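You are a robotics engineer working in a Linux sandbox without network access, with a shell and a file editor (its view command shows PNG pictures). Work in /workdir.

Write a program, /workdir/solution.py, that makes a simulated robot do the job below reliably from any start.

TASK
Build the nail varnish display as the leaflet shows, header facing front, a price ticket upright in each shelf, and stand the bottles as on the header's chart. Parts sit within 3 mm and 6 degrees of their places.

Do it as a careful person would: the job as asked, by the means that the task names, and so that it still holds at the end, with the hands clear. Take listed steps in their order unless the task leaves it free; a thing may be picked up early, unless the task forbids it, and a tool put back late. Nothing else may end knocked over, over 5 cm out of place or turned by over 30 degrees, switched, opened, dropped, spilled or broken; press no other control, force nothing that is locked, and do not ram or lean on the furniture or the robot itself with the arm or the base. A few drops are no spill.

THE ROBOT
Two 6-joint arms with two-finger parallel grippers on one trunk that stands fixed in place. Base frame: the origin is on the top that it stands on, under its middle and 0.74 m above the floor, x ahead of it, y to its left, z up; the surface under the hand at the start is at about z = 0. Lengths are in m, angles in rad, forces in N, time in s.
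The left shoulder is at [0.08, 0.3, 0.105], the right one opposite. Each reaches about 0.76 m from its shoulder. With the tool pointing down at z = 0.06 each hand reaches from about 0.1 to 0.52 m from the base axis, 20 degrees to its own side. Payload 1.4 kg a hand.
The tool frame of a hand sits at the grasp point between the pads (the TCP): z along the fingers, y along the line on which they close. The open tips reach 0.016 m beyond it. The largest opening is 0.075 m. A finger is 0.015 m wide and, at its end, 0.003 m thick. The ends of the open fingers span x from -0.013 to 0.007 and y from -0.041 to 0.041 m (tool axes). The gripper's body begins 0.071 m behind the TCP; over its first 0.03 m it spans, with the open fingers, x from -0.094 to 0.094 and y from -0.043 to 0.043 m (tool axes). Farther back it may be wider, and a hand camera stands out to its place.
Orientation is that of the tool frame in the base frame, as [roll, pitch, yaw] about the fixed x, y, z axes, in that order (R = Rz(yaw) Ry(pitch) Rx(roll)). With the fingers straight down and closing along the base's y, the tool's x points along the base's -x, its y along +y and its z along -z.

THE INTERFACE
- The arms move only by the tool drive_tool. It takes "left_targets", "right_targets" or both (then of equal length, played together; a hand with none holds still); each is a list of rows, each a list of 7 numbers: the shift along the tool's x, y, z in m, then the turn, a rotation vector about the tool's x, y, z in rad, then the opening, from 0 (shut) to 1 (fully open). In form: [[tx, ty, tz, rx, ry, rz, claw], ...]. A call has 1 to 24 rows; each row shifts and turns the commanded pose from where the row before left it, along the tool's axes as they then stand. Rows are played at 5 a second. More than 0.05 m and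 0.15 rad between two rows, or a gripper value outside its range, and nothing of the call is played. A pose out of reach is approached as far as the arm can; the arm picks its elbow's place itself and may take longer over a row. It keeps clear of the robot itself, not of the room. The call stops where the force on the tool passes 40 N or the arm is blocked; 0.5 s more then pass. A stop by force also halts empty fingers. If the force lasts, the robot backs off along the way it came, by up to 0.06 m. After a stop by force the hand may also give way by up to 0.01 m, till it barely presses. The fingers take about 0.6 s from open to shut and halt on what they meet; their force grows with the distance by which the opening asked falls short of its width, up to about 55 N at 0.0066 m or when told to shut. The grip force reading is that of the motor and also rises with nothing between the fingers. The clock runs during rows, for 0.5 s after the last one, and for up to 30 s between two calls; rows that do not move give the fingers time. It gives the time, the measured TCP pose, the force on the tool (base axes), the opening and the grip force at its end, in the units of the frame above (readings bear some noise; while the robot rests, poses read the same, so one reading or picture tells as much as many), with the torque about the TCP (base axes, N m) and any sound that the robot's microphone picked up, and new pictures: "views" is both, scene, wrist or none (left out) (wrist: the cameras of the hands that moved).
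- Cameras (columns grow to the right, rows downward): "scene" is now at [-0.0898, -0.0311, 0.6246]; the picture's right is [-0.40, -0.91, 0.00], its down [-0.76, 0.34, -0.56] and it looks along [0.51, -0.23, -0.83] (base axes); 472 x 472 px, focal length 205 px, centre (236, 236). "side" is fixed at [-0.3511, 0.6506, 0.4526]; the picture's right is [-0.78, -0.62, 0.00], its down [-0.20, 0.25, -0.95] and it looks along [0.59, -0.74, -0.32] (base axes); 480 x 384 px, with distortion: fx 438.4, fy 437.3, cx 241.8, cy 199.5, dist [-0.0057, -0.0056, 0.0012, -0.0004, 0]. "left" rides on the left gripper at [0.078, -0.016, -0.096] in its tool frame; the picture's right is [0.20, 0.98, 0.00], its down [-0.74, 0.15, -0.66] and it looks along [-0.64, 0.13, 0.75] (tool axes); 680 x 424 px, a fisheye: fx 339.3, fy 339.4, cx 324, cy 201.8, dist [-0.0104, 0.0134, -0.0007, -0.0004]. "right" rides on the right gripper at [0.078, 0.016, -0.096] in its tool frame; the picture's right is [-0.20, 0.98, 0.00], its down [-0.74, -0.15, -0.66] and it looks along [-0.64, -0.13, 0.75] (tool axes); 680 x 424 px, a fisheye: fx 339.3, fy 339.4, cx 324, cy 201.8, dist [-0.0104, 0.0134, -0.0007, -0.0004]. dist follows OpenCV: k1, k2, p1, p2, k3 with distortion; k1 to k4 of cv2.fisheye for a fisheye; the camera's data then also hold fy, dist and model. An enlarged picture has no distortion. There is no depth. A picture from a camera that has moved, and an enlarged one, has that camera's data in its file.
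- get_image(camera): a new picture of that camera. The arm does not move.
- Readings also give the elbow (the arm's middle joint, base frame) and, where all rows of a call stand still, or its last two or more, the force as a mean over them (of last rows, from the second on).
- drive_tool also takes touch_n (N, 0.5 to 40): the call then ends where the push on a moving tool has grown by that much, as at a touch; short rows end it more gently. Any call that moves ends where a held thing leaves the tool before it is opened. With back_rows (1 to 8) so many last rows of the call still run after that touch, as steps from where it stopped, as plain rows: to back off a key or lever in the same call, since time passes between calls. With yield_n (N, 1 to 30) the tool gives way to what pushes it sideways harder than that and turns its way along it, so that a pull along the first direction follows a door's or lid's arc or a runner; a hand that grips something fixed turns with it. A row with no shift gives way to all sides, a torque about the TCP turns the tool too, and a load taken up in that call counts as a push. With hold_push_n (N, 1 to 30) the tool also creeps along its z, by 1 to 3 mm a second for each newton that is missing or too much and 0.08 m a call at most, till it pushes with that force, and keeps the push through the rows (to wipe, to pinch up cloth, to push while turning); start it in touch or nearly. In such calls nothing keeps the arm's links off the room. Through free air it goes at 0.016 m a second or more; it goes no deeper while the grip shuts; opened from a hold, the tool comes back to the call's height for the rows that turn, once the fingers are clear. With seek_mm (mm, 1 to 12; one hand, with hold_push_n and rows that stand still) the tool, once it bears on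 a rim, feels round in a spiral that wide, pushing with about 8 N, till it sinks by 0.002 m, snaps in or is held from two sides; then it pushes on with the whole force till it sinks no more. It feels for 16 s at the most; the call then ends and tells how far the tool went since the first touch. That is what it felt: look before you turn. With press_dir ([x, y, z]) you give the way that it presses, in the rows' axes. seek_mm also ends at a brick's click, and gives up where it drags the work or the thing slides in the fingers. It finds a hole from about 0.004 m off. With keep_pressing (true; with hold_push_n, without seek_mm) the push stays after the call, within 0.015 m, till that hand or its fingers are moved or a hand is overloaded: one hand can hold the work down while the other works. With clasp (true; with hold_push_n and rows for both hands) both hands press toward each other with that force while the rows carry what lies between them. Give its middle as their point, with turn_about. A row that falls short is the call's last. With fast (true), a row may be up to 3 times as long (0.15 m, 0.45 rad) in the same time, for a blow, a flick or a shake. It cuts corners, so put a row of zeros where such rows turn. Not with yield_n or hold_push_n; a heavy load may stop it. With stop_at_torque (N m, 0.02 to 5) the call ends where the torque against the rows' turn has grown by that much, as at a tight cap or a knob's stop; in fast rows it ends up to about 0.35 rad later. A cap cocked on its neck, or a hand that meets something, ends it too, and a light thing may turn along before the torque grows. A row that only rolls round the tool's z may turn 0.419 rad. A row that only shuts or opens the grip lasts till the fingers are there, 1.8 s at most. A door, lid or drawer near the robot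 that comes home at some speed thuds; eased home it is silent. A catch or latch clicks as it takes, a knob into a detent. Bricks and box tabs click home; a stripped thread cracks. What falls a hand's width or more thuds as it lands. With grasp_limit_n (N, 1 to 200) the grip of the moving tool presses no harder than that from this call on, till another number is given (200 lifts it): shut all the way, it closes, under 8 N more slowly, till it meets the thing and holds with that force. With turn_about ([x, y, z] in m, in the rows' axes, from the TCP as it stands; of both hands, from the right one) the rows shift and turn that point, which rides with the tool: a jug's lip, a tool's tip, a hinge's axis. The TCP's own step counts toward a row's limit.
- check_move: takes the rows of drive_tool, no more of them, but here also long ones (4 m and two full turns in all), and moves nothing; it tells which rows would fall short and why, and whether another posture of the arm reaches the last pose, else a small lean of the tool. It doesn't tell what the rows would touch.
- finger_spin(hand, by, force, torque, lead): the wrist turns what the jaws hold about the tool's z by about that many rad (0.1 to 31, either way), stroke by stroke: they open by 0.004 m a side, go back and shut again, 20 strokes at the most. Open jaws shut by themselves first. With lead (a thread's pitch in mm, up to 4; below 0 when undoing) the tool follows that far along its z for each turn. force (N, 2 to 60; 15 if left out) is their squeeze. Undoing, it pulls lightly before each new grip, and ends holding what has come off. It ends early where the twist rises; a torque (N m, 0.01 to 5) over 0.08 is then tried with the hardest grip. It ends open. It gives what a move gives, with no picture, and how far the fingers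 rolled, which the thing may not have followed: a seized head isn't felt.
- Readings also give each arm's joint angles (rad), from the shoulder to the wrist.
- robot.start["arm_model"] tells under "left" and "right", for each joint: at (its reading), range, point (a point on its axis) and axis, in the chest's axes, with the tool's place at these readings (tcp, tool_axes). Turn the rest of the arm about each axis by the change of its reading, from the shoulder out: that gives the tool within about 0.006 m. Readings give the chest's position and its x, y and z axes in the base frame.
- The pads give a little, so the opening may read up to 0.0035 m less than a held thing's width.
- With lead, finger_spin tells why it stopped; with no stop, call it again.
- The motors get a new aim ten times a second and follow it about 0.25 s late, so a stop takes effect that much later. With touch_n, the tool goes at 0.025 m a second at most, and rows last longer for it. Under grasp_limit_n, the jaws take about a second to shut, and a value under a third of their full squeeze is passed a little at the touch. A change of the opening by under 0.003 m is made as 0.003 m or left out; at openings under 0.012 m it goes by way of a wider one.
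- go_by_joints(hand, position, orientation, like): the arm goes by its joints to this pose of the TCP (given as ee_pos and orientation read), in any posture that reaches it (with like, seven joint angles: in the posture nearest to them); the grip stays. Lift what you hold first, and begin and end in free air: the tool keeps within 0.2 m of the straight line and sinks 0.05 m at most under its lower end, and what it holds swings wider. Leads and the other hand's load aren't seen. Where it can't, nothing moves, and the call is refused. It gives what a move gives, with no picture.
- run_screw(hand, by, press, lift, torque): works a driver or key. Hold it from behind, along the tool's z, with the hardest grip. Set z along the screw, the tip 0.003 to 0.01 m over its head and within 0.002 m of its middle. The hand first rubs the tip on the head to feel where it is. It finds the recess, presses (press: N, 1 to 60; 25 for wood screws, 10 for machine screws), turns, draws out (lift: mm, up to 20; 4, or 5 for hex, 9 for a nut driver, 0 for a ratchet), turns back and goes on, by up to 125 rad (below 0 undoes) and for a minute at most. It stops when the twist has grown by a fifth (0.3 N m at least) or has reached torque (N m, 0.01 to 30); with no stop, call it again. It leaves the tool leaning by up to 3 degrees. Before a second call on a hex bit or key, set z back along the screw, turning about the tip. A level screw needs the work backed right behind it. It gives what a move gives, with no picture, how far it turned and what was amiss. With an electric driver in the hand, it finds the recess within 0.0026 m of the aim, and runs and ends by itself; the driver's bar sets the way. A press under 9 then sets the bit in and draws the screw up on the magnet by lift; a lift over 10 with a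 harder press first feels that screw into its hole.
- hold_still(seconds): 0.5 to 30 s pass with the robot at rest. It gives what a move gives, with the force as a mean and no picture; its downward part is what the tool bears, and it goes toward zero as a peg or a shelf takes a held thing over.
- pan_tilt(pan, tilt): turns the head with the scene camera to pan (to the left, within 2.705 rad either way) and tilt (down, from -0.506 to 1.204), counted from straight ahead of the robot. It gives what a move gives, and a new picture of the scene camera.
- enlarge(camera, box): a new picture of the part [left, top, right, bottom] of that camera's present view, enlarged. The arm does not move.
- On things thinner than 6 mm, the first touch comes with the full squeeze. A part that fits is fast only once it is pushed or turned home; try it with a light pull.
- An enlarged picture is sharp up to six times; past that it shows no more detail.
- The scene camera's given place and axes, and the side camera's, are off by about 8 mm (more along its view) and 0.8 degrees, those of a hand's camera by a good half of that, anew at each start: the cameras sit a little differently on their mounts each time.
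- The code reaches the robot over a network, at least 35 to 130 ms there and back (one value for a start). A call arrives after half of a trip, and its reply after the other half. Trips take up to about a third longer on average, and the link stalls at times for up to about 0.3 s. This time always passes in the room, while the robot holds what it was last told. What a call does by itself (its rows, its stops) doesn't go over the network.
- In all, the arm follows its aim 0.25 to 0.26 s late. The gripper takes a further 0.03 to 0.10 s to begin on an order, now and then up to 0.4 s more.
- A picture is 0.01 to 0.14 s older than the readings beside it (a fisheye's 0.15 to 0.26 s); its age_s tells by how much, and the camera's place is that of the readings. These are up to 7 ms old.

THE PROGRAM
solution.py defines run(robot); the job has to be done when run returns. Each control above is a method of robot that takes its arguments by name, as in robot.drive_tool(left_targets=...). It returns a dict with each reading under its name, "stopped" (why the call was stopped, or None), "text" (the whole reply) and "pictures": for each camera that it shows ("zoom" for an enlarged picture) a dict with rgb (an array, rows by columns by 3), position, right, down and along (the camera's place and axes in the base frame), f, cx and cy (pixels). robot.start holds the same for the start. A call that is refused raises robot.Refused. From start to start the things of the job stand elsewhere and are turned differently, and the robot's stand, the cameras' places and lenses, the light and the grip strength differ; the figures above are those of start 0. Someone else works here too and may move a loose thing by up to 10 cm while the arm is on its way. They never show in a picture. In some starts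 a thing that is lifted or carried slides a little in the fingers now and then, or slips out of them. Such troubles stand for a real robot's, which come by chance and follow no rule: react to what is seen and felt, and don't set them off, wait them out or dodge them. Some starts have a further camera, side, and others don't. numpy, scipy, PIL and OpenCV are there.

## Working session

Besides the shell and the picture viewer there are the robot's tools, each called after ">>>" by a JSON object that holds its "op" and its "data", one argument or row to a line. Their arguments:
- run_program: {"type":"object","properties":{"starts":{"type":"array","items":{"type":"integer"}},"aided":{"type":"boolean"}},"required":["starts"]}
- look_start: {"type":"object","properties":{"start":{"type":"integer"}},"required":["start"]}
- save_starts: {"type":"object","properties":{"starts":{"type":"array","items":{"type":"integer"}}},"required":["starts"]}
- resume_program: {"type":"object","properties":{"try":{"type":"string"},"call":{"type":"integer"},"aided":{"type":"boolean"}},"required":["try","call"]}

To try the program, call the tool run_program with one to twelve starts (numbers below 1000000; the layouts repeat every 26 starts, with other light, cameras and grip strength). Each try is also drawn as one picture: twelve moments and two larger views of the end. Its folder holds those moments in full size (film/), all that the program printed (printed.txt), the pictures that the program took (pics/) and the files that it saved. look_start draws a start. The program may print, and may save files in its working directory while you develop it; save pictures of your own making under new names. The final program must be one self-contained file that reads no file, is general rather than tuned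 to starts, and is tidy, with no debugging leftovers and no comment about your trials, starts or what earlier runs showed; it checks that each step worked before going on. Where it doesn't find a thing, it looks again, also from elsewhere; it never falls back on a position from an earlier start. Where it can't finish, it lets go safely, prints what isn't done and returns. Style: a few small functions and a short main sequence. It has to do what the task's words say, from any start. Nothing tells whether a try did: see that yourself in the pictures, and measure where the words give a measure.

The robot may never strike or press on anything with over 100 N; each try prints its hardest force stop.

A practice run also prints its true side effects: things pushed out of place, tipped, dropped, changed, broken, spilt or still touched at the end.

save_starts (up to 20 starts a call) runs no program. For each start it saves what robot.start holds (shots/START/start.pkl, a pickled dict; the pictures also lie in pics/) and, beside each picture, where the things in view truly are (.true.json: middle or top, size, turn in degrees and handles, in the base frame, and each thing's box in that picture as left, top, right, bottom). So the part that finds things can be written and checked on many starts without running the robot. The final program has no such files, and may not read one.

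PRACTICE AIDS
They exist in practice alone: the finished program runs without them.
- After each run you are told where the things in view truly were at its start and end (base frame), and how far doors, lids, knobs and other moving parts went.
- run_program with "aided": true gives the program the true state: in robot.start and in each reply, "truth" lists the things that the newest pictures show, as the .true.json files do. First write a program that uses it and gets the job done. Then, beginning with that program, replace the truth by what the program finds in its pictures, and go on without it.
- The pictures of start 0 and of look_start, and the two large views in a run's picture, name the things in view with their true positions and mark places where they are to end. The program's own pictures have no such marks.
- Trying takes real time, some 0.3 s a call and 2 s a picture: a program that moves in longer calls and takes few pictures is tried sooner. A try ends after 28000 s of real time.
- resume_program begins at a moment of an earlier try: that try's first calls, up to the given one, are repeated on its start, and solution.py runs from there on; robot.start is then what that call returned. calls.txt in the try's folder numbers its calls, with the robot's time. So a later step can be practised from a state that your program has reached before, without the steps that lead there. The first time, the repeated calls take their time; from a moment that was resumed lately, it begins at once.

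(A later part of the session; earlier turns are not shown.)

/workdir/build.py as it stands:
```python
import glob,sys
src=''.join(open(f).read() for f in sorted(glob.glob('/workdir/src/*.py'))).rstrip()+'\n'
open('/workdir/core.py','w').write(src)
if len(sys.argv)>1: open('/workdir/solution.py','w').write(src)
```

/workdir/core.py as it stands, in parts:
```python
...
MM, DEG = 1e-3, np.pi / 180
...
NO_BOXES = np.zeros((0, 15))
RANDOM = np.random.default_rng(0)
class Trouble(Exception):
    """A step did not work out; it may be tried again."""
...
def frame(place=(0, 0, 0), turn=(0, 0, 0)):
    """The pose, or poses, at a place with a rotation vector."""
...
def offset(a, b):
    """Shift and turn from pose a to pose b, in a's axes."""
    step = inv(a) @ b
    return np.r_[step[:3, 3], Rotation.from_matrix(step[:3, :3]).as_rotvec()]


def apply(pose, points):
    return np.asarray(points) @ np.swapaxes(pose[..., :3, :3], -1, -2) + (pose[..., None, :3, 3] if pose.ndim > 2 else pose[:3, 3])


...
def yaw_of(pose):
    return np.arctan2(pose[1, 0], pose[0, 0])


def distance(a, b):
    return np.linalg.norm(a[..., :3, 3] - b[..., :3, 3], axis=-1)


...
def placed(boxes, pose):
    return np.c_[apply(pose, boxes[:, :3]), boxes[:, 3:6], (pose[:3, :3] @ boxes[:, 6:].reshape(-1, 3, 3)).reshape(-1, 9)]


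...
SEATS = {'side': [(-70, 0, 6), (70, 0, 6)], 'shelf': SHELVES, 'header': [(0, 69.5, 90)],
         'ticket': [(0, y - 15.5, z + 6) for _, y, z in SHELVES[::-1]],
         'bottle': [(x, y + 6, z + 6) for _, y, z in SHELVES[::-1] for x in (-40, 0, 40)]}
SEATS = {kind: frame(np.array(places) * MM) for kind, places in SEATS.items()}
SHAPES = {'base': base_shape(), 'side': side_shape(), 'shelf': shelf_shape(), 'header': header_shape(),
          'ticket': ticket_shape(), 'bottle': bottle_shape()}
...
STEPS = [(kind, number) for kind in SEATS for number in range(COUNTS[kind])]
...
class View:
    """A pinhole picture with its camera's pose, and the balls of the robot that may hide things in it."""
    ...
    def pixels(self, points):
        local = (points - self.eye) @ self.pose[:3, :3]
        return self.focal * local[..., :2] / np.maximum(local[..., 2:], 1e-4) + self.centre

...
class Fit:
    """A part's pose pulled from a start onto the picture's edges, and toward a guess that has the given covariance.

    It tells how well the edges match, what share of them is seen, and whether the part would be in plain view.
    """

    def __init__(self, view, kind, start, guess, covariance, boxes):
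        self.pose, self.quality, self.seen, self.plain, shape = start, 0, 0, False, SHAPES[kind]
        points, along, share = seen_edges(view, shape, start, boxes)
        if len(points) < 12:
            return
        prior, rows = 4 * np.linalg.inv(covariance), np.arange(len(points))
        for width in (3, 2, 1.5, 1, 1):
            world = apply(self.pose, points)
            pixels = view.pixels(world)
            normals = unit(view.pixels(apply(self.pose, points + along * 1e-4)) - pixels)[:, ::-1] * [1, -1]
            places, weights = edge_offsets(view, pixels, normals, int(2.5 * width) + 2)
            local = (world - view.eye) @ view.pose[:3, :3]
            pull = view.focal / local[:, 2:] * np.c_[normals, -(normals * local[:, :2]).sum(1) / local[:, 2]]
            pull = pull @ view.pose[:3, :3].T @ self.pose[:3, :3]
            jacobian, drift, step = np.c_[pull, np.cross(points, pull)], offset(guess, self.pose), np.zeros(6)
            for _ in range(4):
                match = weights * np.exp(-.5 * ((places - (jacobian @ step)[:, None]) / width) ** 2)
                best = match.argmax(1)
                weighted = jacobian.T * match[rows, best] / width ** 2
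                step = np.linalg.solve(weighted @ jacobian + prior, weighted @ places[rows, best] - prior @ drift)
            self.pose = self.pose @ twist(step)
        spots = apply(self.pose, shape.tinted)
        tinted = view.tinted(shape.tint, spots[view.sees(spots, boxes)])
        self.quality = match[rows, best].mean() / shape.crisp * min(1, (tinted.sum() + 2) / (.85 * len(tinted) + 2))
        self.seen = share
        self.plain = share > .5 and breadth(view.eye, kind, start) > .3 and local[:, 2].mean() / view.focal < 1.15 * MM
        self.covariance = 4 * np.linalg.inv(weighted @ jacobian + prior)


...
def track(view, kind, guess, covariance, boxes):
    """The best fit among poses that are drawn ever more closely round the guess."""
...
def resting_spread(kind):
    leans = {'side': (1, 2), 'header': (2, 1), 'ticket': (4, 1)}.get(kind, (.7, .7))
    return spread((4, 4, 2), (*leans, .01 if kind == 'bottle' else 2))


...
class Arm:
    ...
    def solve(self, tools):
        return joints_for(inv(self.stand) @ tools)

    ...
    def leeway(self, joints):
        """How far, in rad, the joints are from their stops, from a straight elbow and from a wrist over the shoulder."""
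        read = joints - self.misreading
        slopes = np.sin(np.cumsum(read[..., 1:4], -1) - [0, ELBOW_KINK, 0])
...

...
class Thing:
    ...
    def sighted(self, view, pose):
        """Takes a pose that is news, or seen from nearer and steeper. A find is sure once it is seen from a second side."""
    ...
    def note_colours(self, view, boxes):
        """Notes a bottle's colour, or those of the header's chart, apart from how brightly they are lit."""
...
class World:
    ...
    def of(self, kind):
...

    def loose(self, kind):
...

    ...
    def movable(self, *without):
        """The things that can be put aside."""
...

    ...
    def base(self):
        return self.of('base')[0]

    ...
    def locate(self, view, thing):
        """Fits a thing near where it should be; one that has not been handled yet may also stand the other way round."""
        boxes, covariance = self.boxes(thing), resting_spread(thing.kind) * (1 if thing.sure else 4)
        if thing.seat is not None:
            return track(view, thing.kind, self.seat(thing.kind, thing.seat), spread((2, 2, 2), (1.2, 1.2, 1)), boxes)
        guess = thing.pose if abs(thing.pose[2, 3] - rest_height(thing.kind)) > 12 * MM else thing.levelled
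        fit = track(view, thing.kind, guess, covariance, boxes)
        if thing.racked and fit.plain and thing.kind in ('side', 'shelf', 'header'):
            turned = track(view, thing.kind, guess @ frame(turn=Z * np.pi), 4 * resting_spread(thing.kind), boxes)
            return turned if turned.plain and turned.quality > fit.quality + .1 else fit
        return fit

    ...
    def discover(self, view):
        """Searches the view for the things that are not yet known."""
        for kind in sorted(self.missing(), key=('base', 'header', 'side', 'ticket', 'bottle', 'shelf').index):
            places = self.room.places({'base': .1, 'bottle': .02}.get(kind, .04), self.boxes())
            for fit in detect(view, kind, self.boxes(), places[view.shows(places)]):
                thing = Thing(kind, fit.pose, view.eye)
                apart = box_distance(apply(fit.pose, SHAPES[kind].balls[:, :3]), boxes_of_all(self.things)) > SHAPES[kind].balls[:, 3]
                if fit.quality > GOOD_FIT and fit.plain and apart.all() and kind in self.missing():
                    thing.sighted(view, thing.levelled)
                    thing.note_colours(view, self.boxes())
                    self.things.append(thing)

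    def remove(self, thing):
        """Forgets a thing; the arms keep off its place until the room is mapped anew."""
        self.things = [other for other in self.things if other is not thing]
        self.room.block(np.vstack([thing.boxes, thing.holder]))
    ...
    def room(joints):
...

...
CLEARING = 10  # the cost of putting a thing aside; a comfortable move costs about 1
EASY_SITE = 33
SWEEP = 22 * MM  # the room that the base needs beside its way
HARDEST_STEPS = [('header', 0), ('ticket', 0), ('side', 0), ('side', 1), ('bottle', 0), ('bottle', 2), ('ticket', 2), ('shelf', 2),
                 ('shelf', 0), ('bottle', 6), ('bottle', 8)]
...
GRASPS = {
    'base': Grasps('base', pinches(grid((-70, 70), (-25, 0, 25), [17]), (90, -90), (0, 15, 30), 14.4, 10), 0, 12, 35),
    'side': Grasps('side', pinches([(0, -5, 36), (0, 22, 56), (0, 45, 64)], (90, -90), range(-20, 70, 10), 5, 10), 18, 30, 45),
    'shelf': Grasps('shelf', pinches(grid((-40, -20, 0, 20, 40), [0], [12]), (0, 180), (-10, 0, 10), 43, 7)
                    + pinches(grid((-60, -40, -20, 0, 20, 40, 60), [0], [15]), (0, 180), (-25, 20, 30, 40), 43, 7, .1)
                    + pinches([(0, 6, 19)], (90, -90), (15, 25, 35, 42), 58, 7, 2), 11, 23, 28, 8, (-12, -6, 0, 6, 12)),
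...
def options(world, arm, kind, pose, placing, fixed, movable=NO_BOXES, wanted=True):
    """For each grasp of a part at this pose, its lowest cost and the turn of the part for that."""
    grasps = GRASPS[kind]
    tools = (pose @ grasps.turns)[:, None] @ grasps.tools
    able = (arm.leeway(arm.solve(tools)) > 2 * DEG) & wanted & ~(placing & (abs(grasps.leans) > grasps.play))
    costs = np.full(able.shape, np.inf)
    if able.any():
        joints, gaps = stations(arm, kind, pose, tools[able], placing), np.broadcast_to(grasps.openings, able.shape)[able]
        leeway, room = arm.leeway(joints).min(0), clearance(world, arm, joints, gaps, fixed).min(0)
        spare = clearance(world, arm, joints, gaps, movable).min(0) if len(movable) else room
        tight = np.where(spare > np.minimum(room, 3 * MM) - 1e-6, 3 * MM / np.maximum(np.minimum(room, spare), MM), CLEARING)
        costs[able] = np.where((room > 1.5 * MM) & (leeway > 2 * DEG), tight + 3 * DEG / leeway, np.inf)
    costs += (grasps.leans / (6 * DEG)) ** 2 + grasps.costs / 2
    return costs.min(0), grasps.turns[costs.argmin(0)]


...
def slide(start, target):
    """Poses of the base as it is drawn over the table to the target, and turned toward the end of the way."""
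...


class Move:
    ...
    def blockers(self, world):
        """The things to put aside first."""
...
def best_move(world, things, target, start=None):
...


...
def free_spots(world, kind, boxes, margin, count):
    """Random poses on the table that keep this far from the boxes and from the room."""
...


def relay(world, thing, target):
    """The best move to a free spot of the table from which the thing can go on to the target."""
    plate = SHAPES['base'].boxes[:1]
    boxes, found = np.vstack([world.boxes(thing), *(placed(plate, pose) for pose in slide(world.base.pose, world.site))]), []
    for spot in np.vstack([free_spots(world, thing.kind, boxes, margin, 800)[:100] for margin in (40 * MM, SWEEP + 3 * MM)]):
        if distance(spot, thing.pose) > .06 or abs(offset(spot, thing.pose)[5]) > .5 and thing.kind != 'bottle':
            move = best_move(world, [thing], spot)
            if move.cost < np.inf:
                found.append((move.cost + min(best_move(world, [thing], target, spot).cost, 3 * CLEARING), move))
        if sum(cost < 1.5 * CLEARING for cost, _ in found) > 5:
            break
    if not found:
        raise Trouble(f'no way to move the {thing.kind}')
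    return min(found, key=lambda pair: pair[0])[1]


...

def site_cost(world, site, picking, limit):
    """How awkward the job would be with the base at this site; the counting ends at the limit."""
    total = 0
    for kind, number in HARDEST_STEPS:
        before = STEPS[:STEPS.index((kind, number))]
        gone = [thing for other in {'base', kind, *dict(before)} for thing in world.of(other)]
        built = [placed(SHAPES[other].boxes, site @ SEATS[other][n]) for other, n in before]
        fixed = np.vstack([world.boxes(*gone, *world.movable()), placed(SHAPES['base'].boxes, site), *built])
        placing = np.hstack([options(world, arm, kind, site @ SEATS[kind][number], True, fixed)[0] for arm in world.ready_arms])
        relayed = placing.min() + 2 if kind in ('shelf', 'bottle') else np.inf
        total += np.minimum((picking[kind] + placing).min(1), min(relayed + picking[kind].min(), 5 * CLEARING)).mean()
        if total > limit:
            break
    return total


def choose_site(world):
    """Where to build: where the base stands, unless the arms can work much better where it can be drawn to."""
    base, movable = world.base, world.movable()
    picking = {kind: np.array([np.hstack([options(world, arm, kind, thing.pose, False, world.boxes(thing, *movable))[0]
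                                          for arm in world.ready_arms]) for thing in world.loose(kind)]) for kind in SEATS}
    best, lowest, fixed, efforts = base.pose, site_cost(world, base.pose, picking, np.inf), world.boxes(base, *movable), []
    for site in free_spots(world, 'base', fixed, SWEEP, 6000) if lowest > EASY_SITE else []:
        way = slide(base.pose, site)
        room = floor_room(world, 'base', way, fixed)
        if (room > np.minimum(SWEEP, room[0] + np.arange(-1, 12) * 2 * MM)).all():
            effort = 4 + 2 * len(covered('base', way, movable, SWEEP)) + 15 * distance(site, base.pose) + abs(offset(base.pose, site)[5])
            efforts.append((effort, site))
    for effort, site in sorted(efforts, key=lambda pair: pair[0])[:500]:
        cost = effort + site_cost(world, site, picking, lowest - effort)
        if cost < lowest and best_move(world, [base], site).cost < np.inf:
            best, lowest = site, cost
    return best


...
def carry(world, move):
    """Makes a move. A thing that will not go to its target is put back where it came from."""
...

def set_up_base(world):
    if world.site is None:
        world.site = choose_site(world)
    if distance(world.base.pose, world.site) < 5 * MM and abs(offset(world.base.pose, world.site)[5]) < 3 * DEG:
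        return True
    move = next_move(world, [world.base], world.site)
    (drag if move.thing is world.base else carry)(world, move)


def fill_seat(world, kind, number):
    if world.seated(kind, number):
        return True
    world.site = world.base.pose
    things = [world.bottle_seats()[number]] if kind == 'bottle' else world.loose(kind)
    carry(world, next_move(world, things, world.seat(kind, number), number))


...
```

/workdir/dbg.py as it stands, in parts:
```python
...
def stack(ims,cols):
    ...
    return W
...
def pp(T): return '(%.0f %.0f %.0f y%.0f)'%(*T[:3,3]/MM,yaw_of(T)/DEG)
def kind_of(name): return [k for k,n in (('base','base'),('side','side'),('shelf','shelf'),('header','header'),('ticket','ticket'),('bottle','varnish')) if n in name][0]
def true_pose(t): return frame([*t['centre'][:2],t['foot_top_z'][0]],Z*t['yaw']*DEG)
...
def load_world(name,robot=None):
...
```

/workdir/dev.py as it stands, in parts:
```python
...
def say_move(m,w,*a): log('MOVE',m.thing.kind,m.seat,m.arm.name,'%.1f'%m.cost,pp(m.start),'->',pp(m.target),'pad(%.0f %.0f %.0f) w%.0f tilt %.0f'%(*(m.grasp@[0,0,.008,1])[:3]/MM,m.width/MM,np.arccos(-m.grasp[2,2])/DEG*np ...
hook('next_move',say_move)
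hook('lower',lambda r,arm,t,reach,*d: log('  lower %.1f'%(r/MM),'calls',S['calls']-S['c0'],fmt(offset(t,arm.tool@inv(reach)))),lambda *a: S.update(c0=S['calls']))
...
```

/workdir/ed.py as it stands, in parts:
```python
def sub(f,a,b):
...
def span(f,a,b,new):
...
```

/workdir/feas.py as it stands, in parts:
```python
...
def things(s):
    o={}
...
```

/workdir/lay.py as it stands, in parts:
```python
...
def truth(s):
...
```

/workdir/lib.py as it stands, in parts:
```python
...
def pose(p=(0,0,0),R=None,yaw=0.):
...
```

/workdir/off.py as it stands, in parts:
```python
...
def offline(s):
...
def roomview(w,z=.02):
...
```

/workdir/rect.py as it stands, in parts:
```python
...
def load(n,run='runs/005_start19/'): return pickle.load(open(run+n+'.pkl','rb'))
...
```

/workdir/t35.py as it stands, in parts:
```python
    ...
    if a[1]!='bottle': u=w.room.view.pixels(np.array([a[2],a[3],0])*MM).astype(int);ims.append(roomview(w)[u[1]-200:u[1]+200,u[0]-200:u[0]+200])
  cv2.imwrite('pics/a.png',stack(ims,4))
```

```bash
cd /workdir; cat > t38.py <<'E'
from off import *
ims=[]
for s in map(int,sys.argv[1:]):
    w=offline(s);im=roomview(w);v=w.room.view
    for a in w.arms: cv2.circle(im,tuple(v.pixels(a.shoulder[:3,3]*[1,1,0]).astype(int).tolist()),12,(255,0,0),-1)
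    u=v.pixels(apply(w.base.pose,[(0,0,0),(0,-.13,0)])).astype(int);cv2.arrowedLine(im,tuple(u[0].tolist()),tuple(u[1].tolist()),(255,255,0),4)
    h=w.of('header')[0];u=v.pixels(apply(h.pose,[(0,0,0),(0,-.08,0)])).astype(int);cv2.arrowedLine(im,tuple(u[0].tolist()),tuple(u[1].tolist()),(255,255,0),4)
    cv2.putText(im,str(s),(20,120),0,3,(255,255,255),6)
    ims.append(cv2.resize(im[50:850,100:1500],None,fx=.55,fy=.55,interpolation=cv2.INTER_AREA))
    print(s,pp(w.base.pose),pp(h.pose))
cv2.imwrite('pics/a.png',stack(ims,2))
E
python3 t38.py 3 8 21 23
```

```text
3 (380 106 0 y-90) (529 286 6 y-113)
8 (337 -298 0 y-83) (556 -156 5 y99)
21 (412 -212 0 y72) (545 10 4 y-86)
23 (341 29 0 y12) (472 227 5 y-91)
```

View /workdir/pics/a.png

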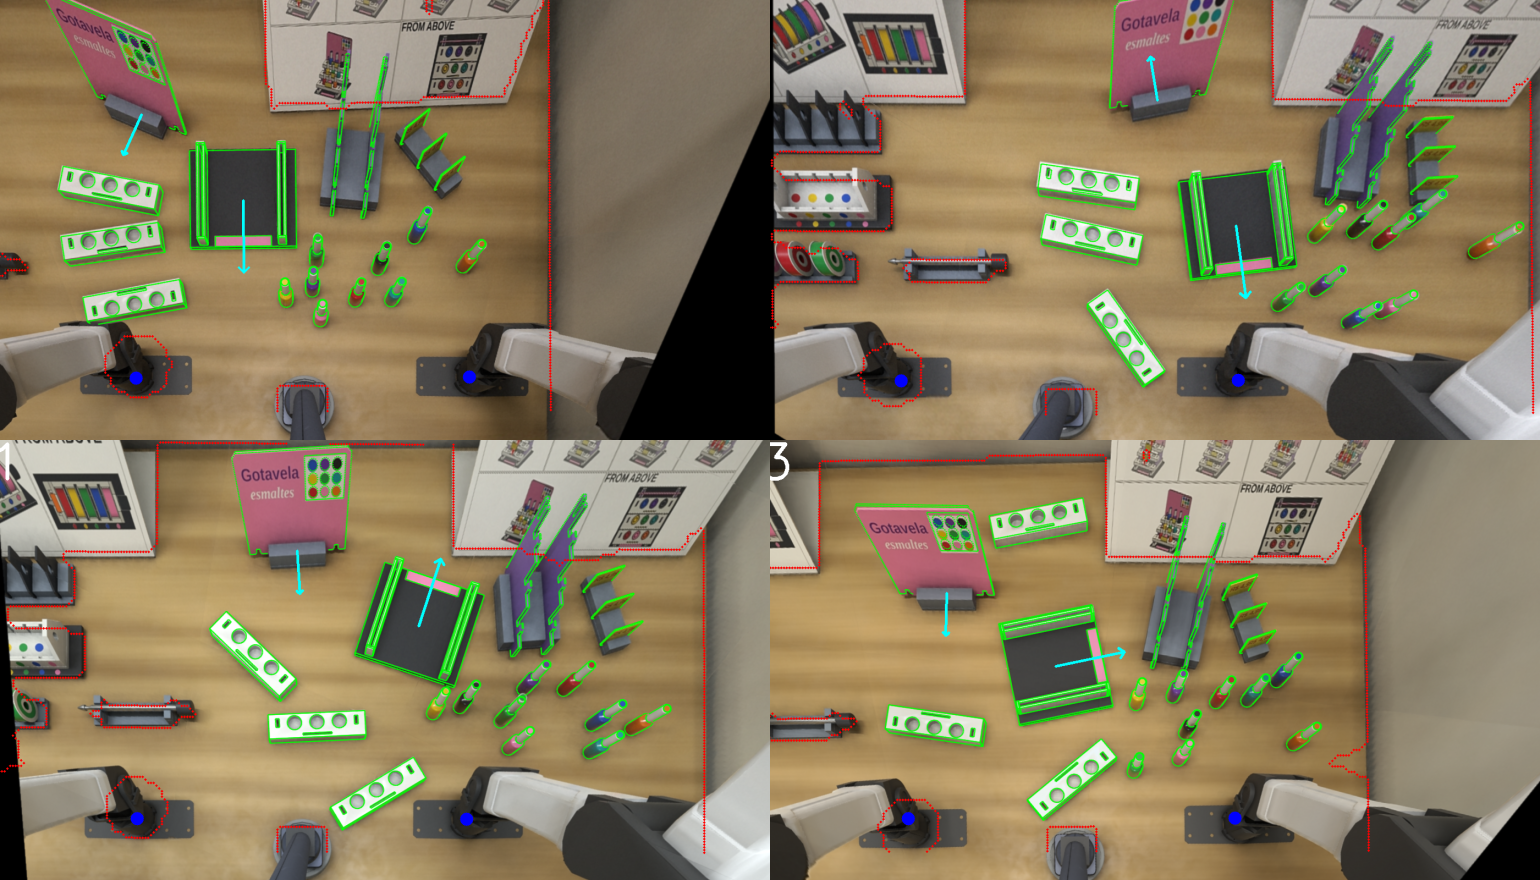

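```bash
cd /workdir; cat > t39.py <<'E'
from off import *
for s in range(26):
    w=load_world('/workdir/real/%d.pkl'%s);T=truth(s);out=[]
    for t in (T.values() if isinstance(T,dict) else T):
        k=kind_of(t['name']);P=true_pose(t);c=w.of(k)
        b=min(c,key=lambda x:distance(x.pose,P));d=offset(P,b.pose)
        if k in('header',): out.append('H true %.0f est %.0f'%(t['yaw'],yaw_of(b.pose)/DEG))
        if k in('side','shelf','header','base') and abs(d[5])>.3: out.append('!!%s %.0f'%(k,d[5]/DEG))
    print(s,out)
E
python3 t39.py; ls -la real | head -12; cat mkreal.py
```

```text
0 ['H true -96 est -94']
1 ['H true -91 est -91']
2 ['H true -95 est -94']
3 ['H true -113 est -113']
4 ['H true -72 est -73']
5 ['H true -75 est -76']
6 ['H true -111 est -112']
7 ['H true -92 est -91']
8 ['H true -78 est 99', '!!header 177']
9 ['H true -109 est -108']
10 ['H true -90 est -91']
11 ['H true -60 est -61']
12 ['H true -52 est -52']
13 ['H true -104 est -103']
14 ['H true -56 est -55']
15 ['H true -76 est -76']
16 ['H true -64 est -64']
17 ['H true -112 est -112']
18 ['H true -98 est -98']
19 ['H true -67 est -67']
20 ['H true -115 est -114']
21 ['H true -87 est -86']
22 ['H true -86 est -86']
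23 ['H true -91 est -91']
24 ['H true -71 est -71']
25 ['H true -101 est -100']
total 142696
drwxr-xr-x  2 agent agent    4096 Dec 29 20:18 .
drwxr-xr-x 10 agent agent    4096 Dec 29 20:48 ..
-rw-r--r--  1 agent agent 5617442 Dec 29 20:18 0.pkl
-rw-r--r--  1 agent agent 5617909 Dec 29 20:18 1.pkl
-rw-r--r--  1 agent agent 5618099 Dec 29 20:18 10.pkl
-rw-r--r--  1 agent agent 5617985 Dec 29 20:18 11.pkl
-rw-r--r--  1 agent agent 5617556 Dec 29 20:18 12.pkl
-rw-r--r--  1 agent agent 5619492 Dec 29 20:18 13.pkl
-rw-r--r--  1 agent agent 5616446 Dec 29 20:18 14.pkl
-rw-r--r--  1 agent agent 5618043 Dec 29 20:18 15.pkl
-rw-r--r--  1 agent agent 5618012 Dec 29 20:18 16.pkl
from bench import *
import shutil
for s,f in worlds().items():
    w=pickle.load(open(f,'rb'))
    if s==154:
        T=[p for k,p in true_things(s,w) if k=='side' and distance(p,w.of('side')[0].pose)>.02];t=Thing('side',T[0],np.zeros(3));t.sure=True;w.things.append(t)
    ok=not w.missing() and all(t.sure for t in w.things)
    print(s,s%26,ok,[a.calibrated for a in w.arms],end='; ')
    if ok: pickle.dump(w,open('real/%d.pkl'%(s%26),'wb'))
```

```bash
cd /workdir; cut -c1-200 runs/029_start164/log.txt | head -40; cat m2.py
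```

```text
  68   17 c18 survey missing []
  81   40 c23 look 002 right ba:0.69/0.68 
  89   50 c28 look 003 right ba:0.70/1.00 
  94   56 c31 look 004 right ba:0.63/0.96 
  98   60 c34 look 005 right ba:0.73/0.99 
 102   63 c37 look 006 right ba:0.69/0.77 
 108   69 c40 look 007 right ba:0.74/0.78 si:0.43/0.83 si:0.40/0.61 bo:0.39/0.69 bo:0.43/1.00 
 113   73 c43 look 008 right ba:0.75/0.94 bo:0.42/0.50 
 118   77 c46 look 009 right ba:0.69/0.90 bo:0.26/0.31 
 128   89 c51 look 010 left ba:0.79/0.89 
 134   97 c56 look 011 left ba:0.79/0.92 
 139  102 c59 look 012 left ba:0.74/1.00 
 142  105 c62 look 013 left ba:0.74/0.90 
 146  108 c65 look 014 left ba:0.80/0.96 
 153  114 c68 look 015 left ba:0.64/0.90 bo:0.39/0.40 
 159  118 c71 look 016 left ba:0.75/0.83 ti:0.18/0.36 
 164  123 c74 look 017 left ba:0.75/0.82 
 177  136 c81 look 018 right  
 181  139 c84 look 019 right  
 187  142 c87 look 020 right ba:0.65/0.12 si:0.44/0.45 bo:0.39/0.42 bo:0.44/1.00 bo:0.43/1.00 
 191  146 c90 look 021 right bo:0.36/0.50 bo:0.35/0.47 
 205  158 c97 look 022 left ba:0.73/0.76 
 208  161 c100 look 023 left ba:0.53/0.09 
 209  161 c100 err ba(7,9) si(9,7) si(9,7) sh(6,12) sh(6,11) sh(7,10) he(12,10) ti(9,7) ti(10,7) ti(10,8) bo(9,7) bo(8,10) bo(11,5) bo(6,11) bo(9,13) bo(9,7)
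 209  161 c100 scene error -6.5 -4.2 13.2 0.1 0.7 0.3
"""m2.py run start name name ... -> pics/a.png"""
import sys,glob,cv2,numpy as np
from dbg import stack
ims=[]
for a in sys.argv[2:]:
    s,n=a.split(':');f=glob.glob('runs/%s_start%s*/looks/%s*.jpg'%(sys.argv[1],s,n))[0];im=cv2.imread(f)
    if im.shape[1]>1000: im=im[150:850,150:1500];im=cv2.resize(im,None,fx=1000/1350,fy=1000/1350,interpolation=cv2.INTER_AREA)[:500];parts=[im[:,:500].copy(),im[:,500:].copy()]
    else: parts=[cv2.resize(im,(500,500),interpolation=cv2.INTER_AREA)]
    cv2.putText(parts[0],a,(5,20),0,.6,(0,255,255),2);ims+=parts
cv2.imwrite('pics/a.png',stack(ims,2 if len(ims)<5 else 3 if len(ims) in(5,6) and not any('s' in a for a in sys.argv[2:]) else 4))
```

```bash
cd /workdir; cat > t40.py <<'E'
from dbg import *
d='runs/029_start164/looks/'
for f in sorted(glob.glob(d+'*.pkl')):
    L=pickle.load(open(f,'rb'))
    for (k,p,q,seat,ld),b in zip(L['fits'],L['boxes']):
        if k=='header' and q>0:
            v=View(cv2.imdecode(L['rgb'],1),L['pose'],np.array([[L['focal'],0,L['centre'][0]],[0,0,L['centre'][1]]]),L['balls'])
            a=track(v,k,p,resting_spread(k),b);t=track(v,k,p@frame(turn=Z*np.pi),4*resting_spread(k),b)
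            print(f[-7:],pp(p),'%.2f'%q,'| %.2f %.2f %d | %.2f %.2f %d'%(a.quality,a.seen,a.plain,t.quality,t.seen,t.plain))
E
python3 t40.py; python3 m2.py 029 164:001s 164:022 164:023
```

```text
006.pkl (563 -146 4 y107) 0.67 | 0.67 0.85 0 | 0.71 0.91 0
007.pkl (559 -154 3 y100) 0.68 | 0.76 0.56 1 | 0.77 0.74 1
008.pkl (554 -154 5 y99) 0.65 | 0.67 0.10 0 | 0.68 0.06 0
014.pkl (555 -155 5 y99) 0.61 | 0.62 0.15 0 | 0.70 0.11 0
015.pkl (556 -156 5 y99) 0.63 | 0.65 0.20 0 | 0.79 0.23 0
016.pkl (556 -155 6 y99) 0.68 | 0.68 0.13 0 | 0.79 0.08 0
017.pkl (552 -154 4 y100) 0.67 | 0.66 0.49 0 | 0.80 0.69 1
018.pkl (556 -156 6 y98) 0.03 | 0.04 0.06 0 | 0.05 0.04 0
022.pkl (554 -156 5 y99) 0.55 | 0.55 0.09 0 | 0.59 0.06 0
```

View /workdir/pics/a.png

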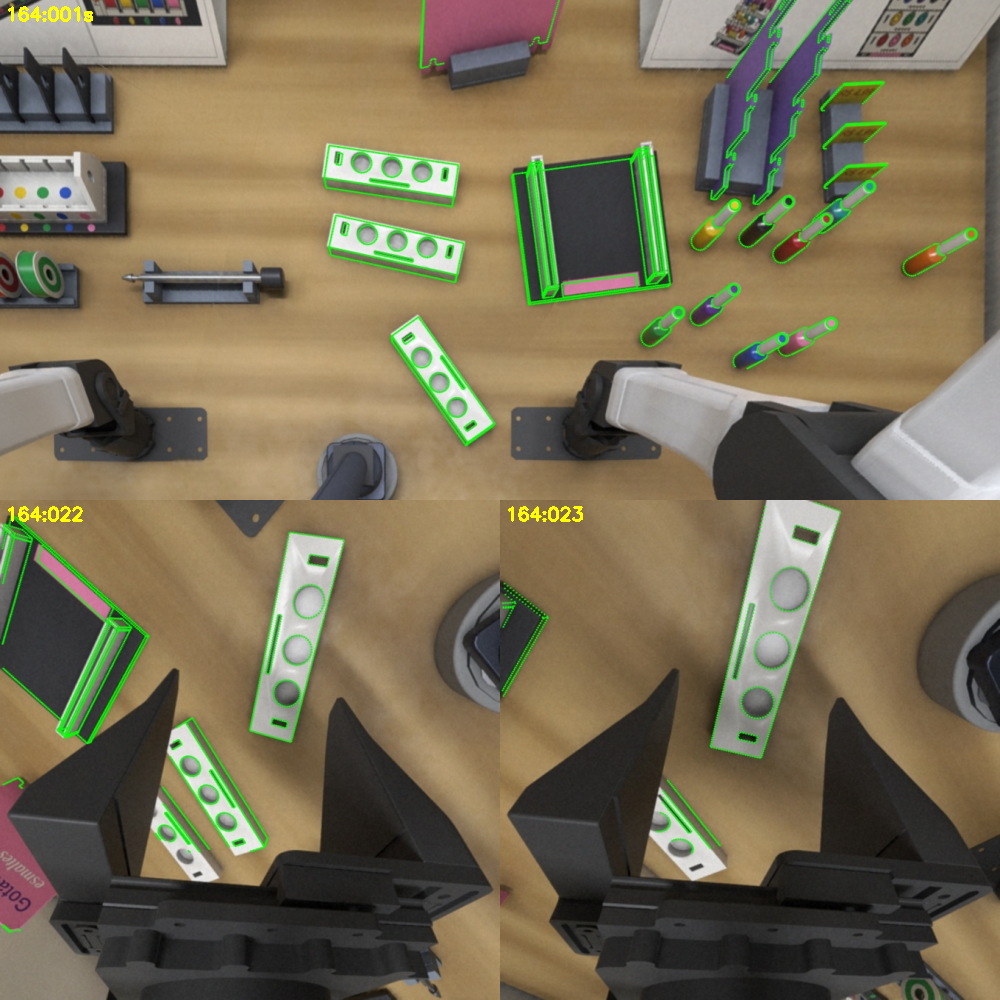

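```bash
cd /workdir; cat ed.py; python3 - <<'E'
from ed import *
sub(V,'''    It tells how well the edges match, what share of them is seen, and whether the part would be in plain view.
''','''    It tells how well the edges match, what share of them is seen, and whether the part would be in plain view.
    Its merit also counts how many edges it accounts for.
''')
sub(V,"self.pose, self.quality, self.seen, self.plain, shape = start, 0, 0, False, SHAPES[kind]","self.pose, self.quality, self.merit, self.seen, self.plain, shape = start, 0, 0, 0, False, SHAPES[kind]")
sub(V,"        self.seen = share\n","        self.seen, self.merit = share, self.quality * len(points) ** .4\n")
sub(W,"turned.quality > fit.quality + .1 else fit","turned.merit > 1.15 * fit.merit else fit")
sub(W,'''                    thing.sighted(view, thing.levelled)
                    thing.note_colours(view, self.boxes())
                    self.things.append(thing)
''','''                    self.things.append(thing)
                    thing.pose = self.locate(view, thing).pose
                    thing.sighted(view, thing.levelled)
                    thing.note_colours(view, self.boxes(thing))
''')
span(P,"def site_cost(","def choose_site(",'''def obstacles(world, site, kind, number):
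    """What cannot be put aside when this step is due, if the display is built at this site."""
    before = STEPS[:STEPS.index((kind, number))]
    gone = [thing for other in {'base', kind, *dict(before)} for thing in world.of(other)]
    built = [placed(SHAPES[other].boxes, site @ SEATS[other][n]) for other, n in before]
    return np.vstack([world.boxes(*gone, *world.movable()), placed(SHAPES['base'].boxes, site), *built])


def pick_costs(world, thing, fixed, wanted=(True, True)):
    """The cost of taking a thing, for each arm and grasp."""
    return np.array([options(world, arm, thing.kind, thing.pose, False, fixed, NO_BOXES, some)[0]
                     for arm, some in zip(world.ready_arms, wanted)])


def hemmed_in(world):
    """The loose things that will be much harder to take once the display stands beside them."""
    now = world.boxes(*world.movable())
    return [thing for thing in world.movable() if pick_costs(world, thing, now).min() + 3
            < pick_costs(world, thing, obstacles(world, world.site, thing.kind, 2)).min()]


def site_cost(world, site, picking, limit):
    """How awkward the job would be with the base at this site; the counting ends at the limit."""
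    total = 0
    for kind, number in HARDEST_STEPS:
        fixed = obstacles(world, site, kind, number)
        placing = np.array([options(world, arm, kind, site @ SEATS[kind][number], True, fixed)[0] for arm in world.ready_arms])
        if kind in ('shelf', 'bottle'):
            costs = [min((picking[thing] + placing).min(), picking[thing].min() + placing.min() + 2) for thing in world.loose(kind)]
        else:
            costs = [(pick_costs(world, thing, fixed, picking[thing] + placing < np.inf) + placing).min() for thing in world.loose(kind)]
        total += min(np.mean(costs), 5 * CLEARING)
        if total > limit:
            break
    return total


''')
sub(P,'''    picking = {kind: np.array([np.hstack([options(world, arm, kind, thing.pose, False, world.boxes(thing, *movable))[0]
                                          for arm in world.ready_arms]) for thing in world.loose(kind)]) for kind in SEATS}
''','''    picking = {thing: pick_costs(world, thing, world.boxes(thing, *movable)) for thing in world.things}
''')
span(J,"def set_up_base(","def fill_seat(",'''def set_up_base(world):
    """Draws the base to where the arms can build on it, and makes room round it."""
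    if world.site is None:
        world.site = choose_site(world)
    if distance(world.base.pose, world.site) > 5 * MM or abs(offset(world.base.pose, world.site)[5]) > 3 * DEG:
        move = next_move(world, [world.base], world.site)
        return (drag if move.thing is world.base else carry)(world, move)
    for thing in hemmed_in(world):
        return carry(world, unblocked(world, relay(world, thing)))
    return True


''')
span(P,"def relay(","def obstacles(",'''def relay(world, thing, target=None):
    """The best move to a free spot of the table from which the thing can go on to the target, or to a seat."""
    plate, target = SHAPES['base'].boxes[:1], world.site @ SEATS[thing.kind][1] if target is None else target
    boxes, found = np.vstack([world.boxes(thing), *(placed(plate, pose) for pose in slide(world.base.pose, world.site))]), []
    for spot in np.vstack([free_spots(world, thing.kind, boxes, margin, 800)[:100] for margin in (40 * MM, SWEEP + 3 * MM)]):
        if distance(spot, thing.pose) > .06 or abs(offset(spot, thing.pose)[5]) > .5 and thing.kind != 'bottle':
            move = best_move(world, [thing], spot)
            if move.cost < np.inf:
                found.append((move.cost + min(best_move(world, [thing], target, spot).cost, 3 * CLEARING), move))
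        if sum(cost < 1.5 * CLEARING for cost, _ in found) > 5:
            break
    if not found:
        raise Trouble(f'no way to move the {thing.kind}')
    return min(found, key=lambda pair: pair[0])[1]


def unblocked(world, move):
    """This move, or one that takes something out of its way."""
    for _ in range(3):
        for blocker in move.blockers(world)[:1]:
            move = relay(world, blocker)
    return move


def next_move(world, things, target, seat=None):
    """The move of one of the things to the target, or else a move that prepares it."""
    move = best_move(world, things, target)
    move.seat = seat
    if move.cost == np.inf and things[0] not in world.movable():
        raise Trouble(f'the {things[0].kind} cannot be brought to its place')
    return unblocked(world, move if move.cost < np.inf else relay(world, things[RANDOM.integers(len(things))], target))


''')
E
python3 build.py; sed -i "s/^hook('next_move',say_move)/hook('next_move');hook('unblocked',say_move)/" dev.py
python3 - <<'E'
from dbg import *
w=pickle.load(open('real/8.pkl','rb'));h=w.of('header')[0];h.pose=h.pose@frame(turn=Z*np.pi);pickle.dump(w,open('real/8.pkl','wb'))
E
cat > t41.py <<'E'
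from off import *
for s in map(int,sys.argv[1:] or range(26)):
    w=offline(s);t0=time.time();movable=w.movable()
    picking={t:pick_costs(w,t,w.boxes(t,*movable)) for t in w.things};t1=time.time()
    c=site_cost(w,w.base.pose,picking,np.inf);t2=time.time()
    print(s,'%.1f'%c,[t.kind+pp(t.pose) for t in hemmed_in(w)],'%.1f %.1f %.1f'%(t1-t0,t2-t1,time.time()-t2),flush=True)
E
OMP_NUM_THREADS=1 python3 t41.py
```

```text
def sub(f,a,b):
    s=open(f).read();assert s.count(a)==1,(f,a,s.count(a));open(f,'w').write(s.replace(a,b))
def span(f,a,b,new):
    s=open(f).read();i=s.index(a);j=s.index(b,i+1) if b else len(s);open(f,'w').write(s[:i]+new+s[j:])
import glob
G,PA,V,A,W,P,K,J=sorted(glob.glob('/workdir/src/*.py'))
0 12.5 [] 2.4 1.0 4.4
1 11.5 [] 2.9 1.4 5.1
2 18.4 [] 2.5 0.9 4.2
3 61.3 [] 3.3 0.8 6.0
4 11.8 [] 2.4 0.9 4.5
5 62.2 ['bottle(137 -304 -1 y-143)'] 2.3 0.9 4.1
6 115.0 [] 2.7 0.9 4.8
7 12.5 [] 2.7 1.1 4.7
8 12.0 [] 1.8 0.7 3.5
9 11.8 [] 2.3 0.9 4.4
10 12.4 [] 3.1 0.9 6.4
11 15.4 [] 2.5 0.8 4.6
12 14.0 [] 3.0 0.9 5.7
13 10.8 [] 2.5 1.0 4.5
14 63.9 [] 2.1 0.6 4.1
15 12.6 [] 2.5 1.4 4.3
16 14.2 [] 2.6 1.2 4.5
17 15.2 [] 3.2 1.4 5.8
18 14.4 [] 3.5 1.0 6.2
19 10.5 [] 2.9 1.1 5.3
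20 61.6 [] 2.2 0.6 4.1
21 260.3 [] 2.3 0.6 4.4
22 14.0 [] 2.0 0.7 3.7
23 13.2 ['shelf(600 59 -0 y-79)'] 2.7 0.9 5.4
24 13.3 [] 3.1 1.3 5.7
25 62.8 [] 3.2 0.6 5.9
```

```bash
cd /workdir; python3 - <<'E'
from ed import *
sub(P,"EASY_SITE = 33","EASY_SITE = 22")
sub(P,'''    grasps = GRASPS[kind]
    tools = (pose @ grasps.turns)[:, None] @ grasps.tools
    able = (arm.leeway(arm.solve(tools)) > 2 * DEG) & wanted''','''    grasps, caution = GRASPS[kind], 1 / (1 + world.setbacks)
    tools = (pose @ grasps.turns)[:, None] @ grasps.tools
    able = (arm.leeway(arm.solve(tools)) > 2 * DEG * caution) & wanted''')
sub(P,"np.where((room > 1.5 * MM) & (leeway > 2 * DEG), tight","np.where((room > 1.5 * MM * caution) & (leeway > 2 * DEG * caution), tight")
E
python3 build.py; ps aux | grep -c "python3 dry"; export OMP_NUM_THREADS=1; (timeout 570 python3 dry.py 3 5 6 8 23 > o1.txt 2>&1 &) ; timeout 570 python3 dry.py 21 14 20 25 > o2.txt 2>&1; sleep 20; cut -c1-330 o1.txt o2.txt
```

```text
1
3 ok (342 126 0 y-105) moves 21 rows 3526 101+13s ['shelf None left 2.1', 'base None left 2.6', 'shelf None left 1.9'] []
5 ok (260 -118 0 y-9) moves 20 rows 3579 187+11s ['base None right 3.1', 'bottle None left 2.6'] []
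6 ok (353 -20 0 y-166) moves 21 rows 3800 185+12s ['shelf None left 2.0', 'base None right 3.4', 'shelf None left 3.5'] []
8 ok  moves 18 rows 2966 6+9s [] []
23 ok  moves 19 rows 3206 15+9s ['shelf None left 3.8'] []
21 ok (400 -157 0 y-128) moves 19 rows 3307 126+11s ['base None right 3.5'] []
14 ok (357 -309 0 y-83) moves 20 rows 3402 144+10s ['shelf None right 2.0', 'base None right 2.7', 'ticket 2 right 4.1'] []
20 ok (412 -197 0 y-143) moves 20 rows 3671 102+11s ['bottle None right 0.9', 'base None right 2.8', 'shelf 2 right 3.7'] []
25 ok (345 124 0 y-176) moves 20 rows 3627 119+14s ['base None left 3.1', 'shelf None left 1.8', 'ticket 2 right 3.8'] []
```

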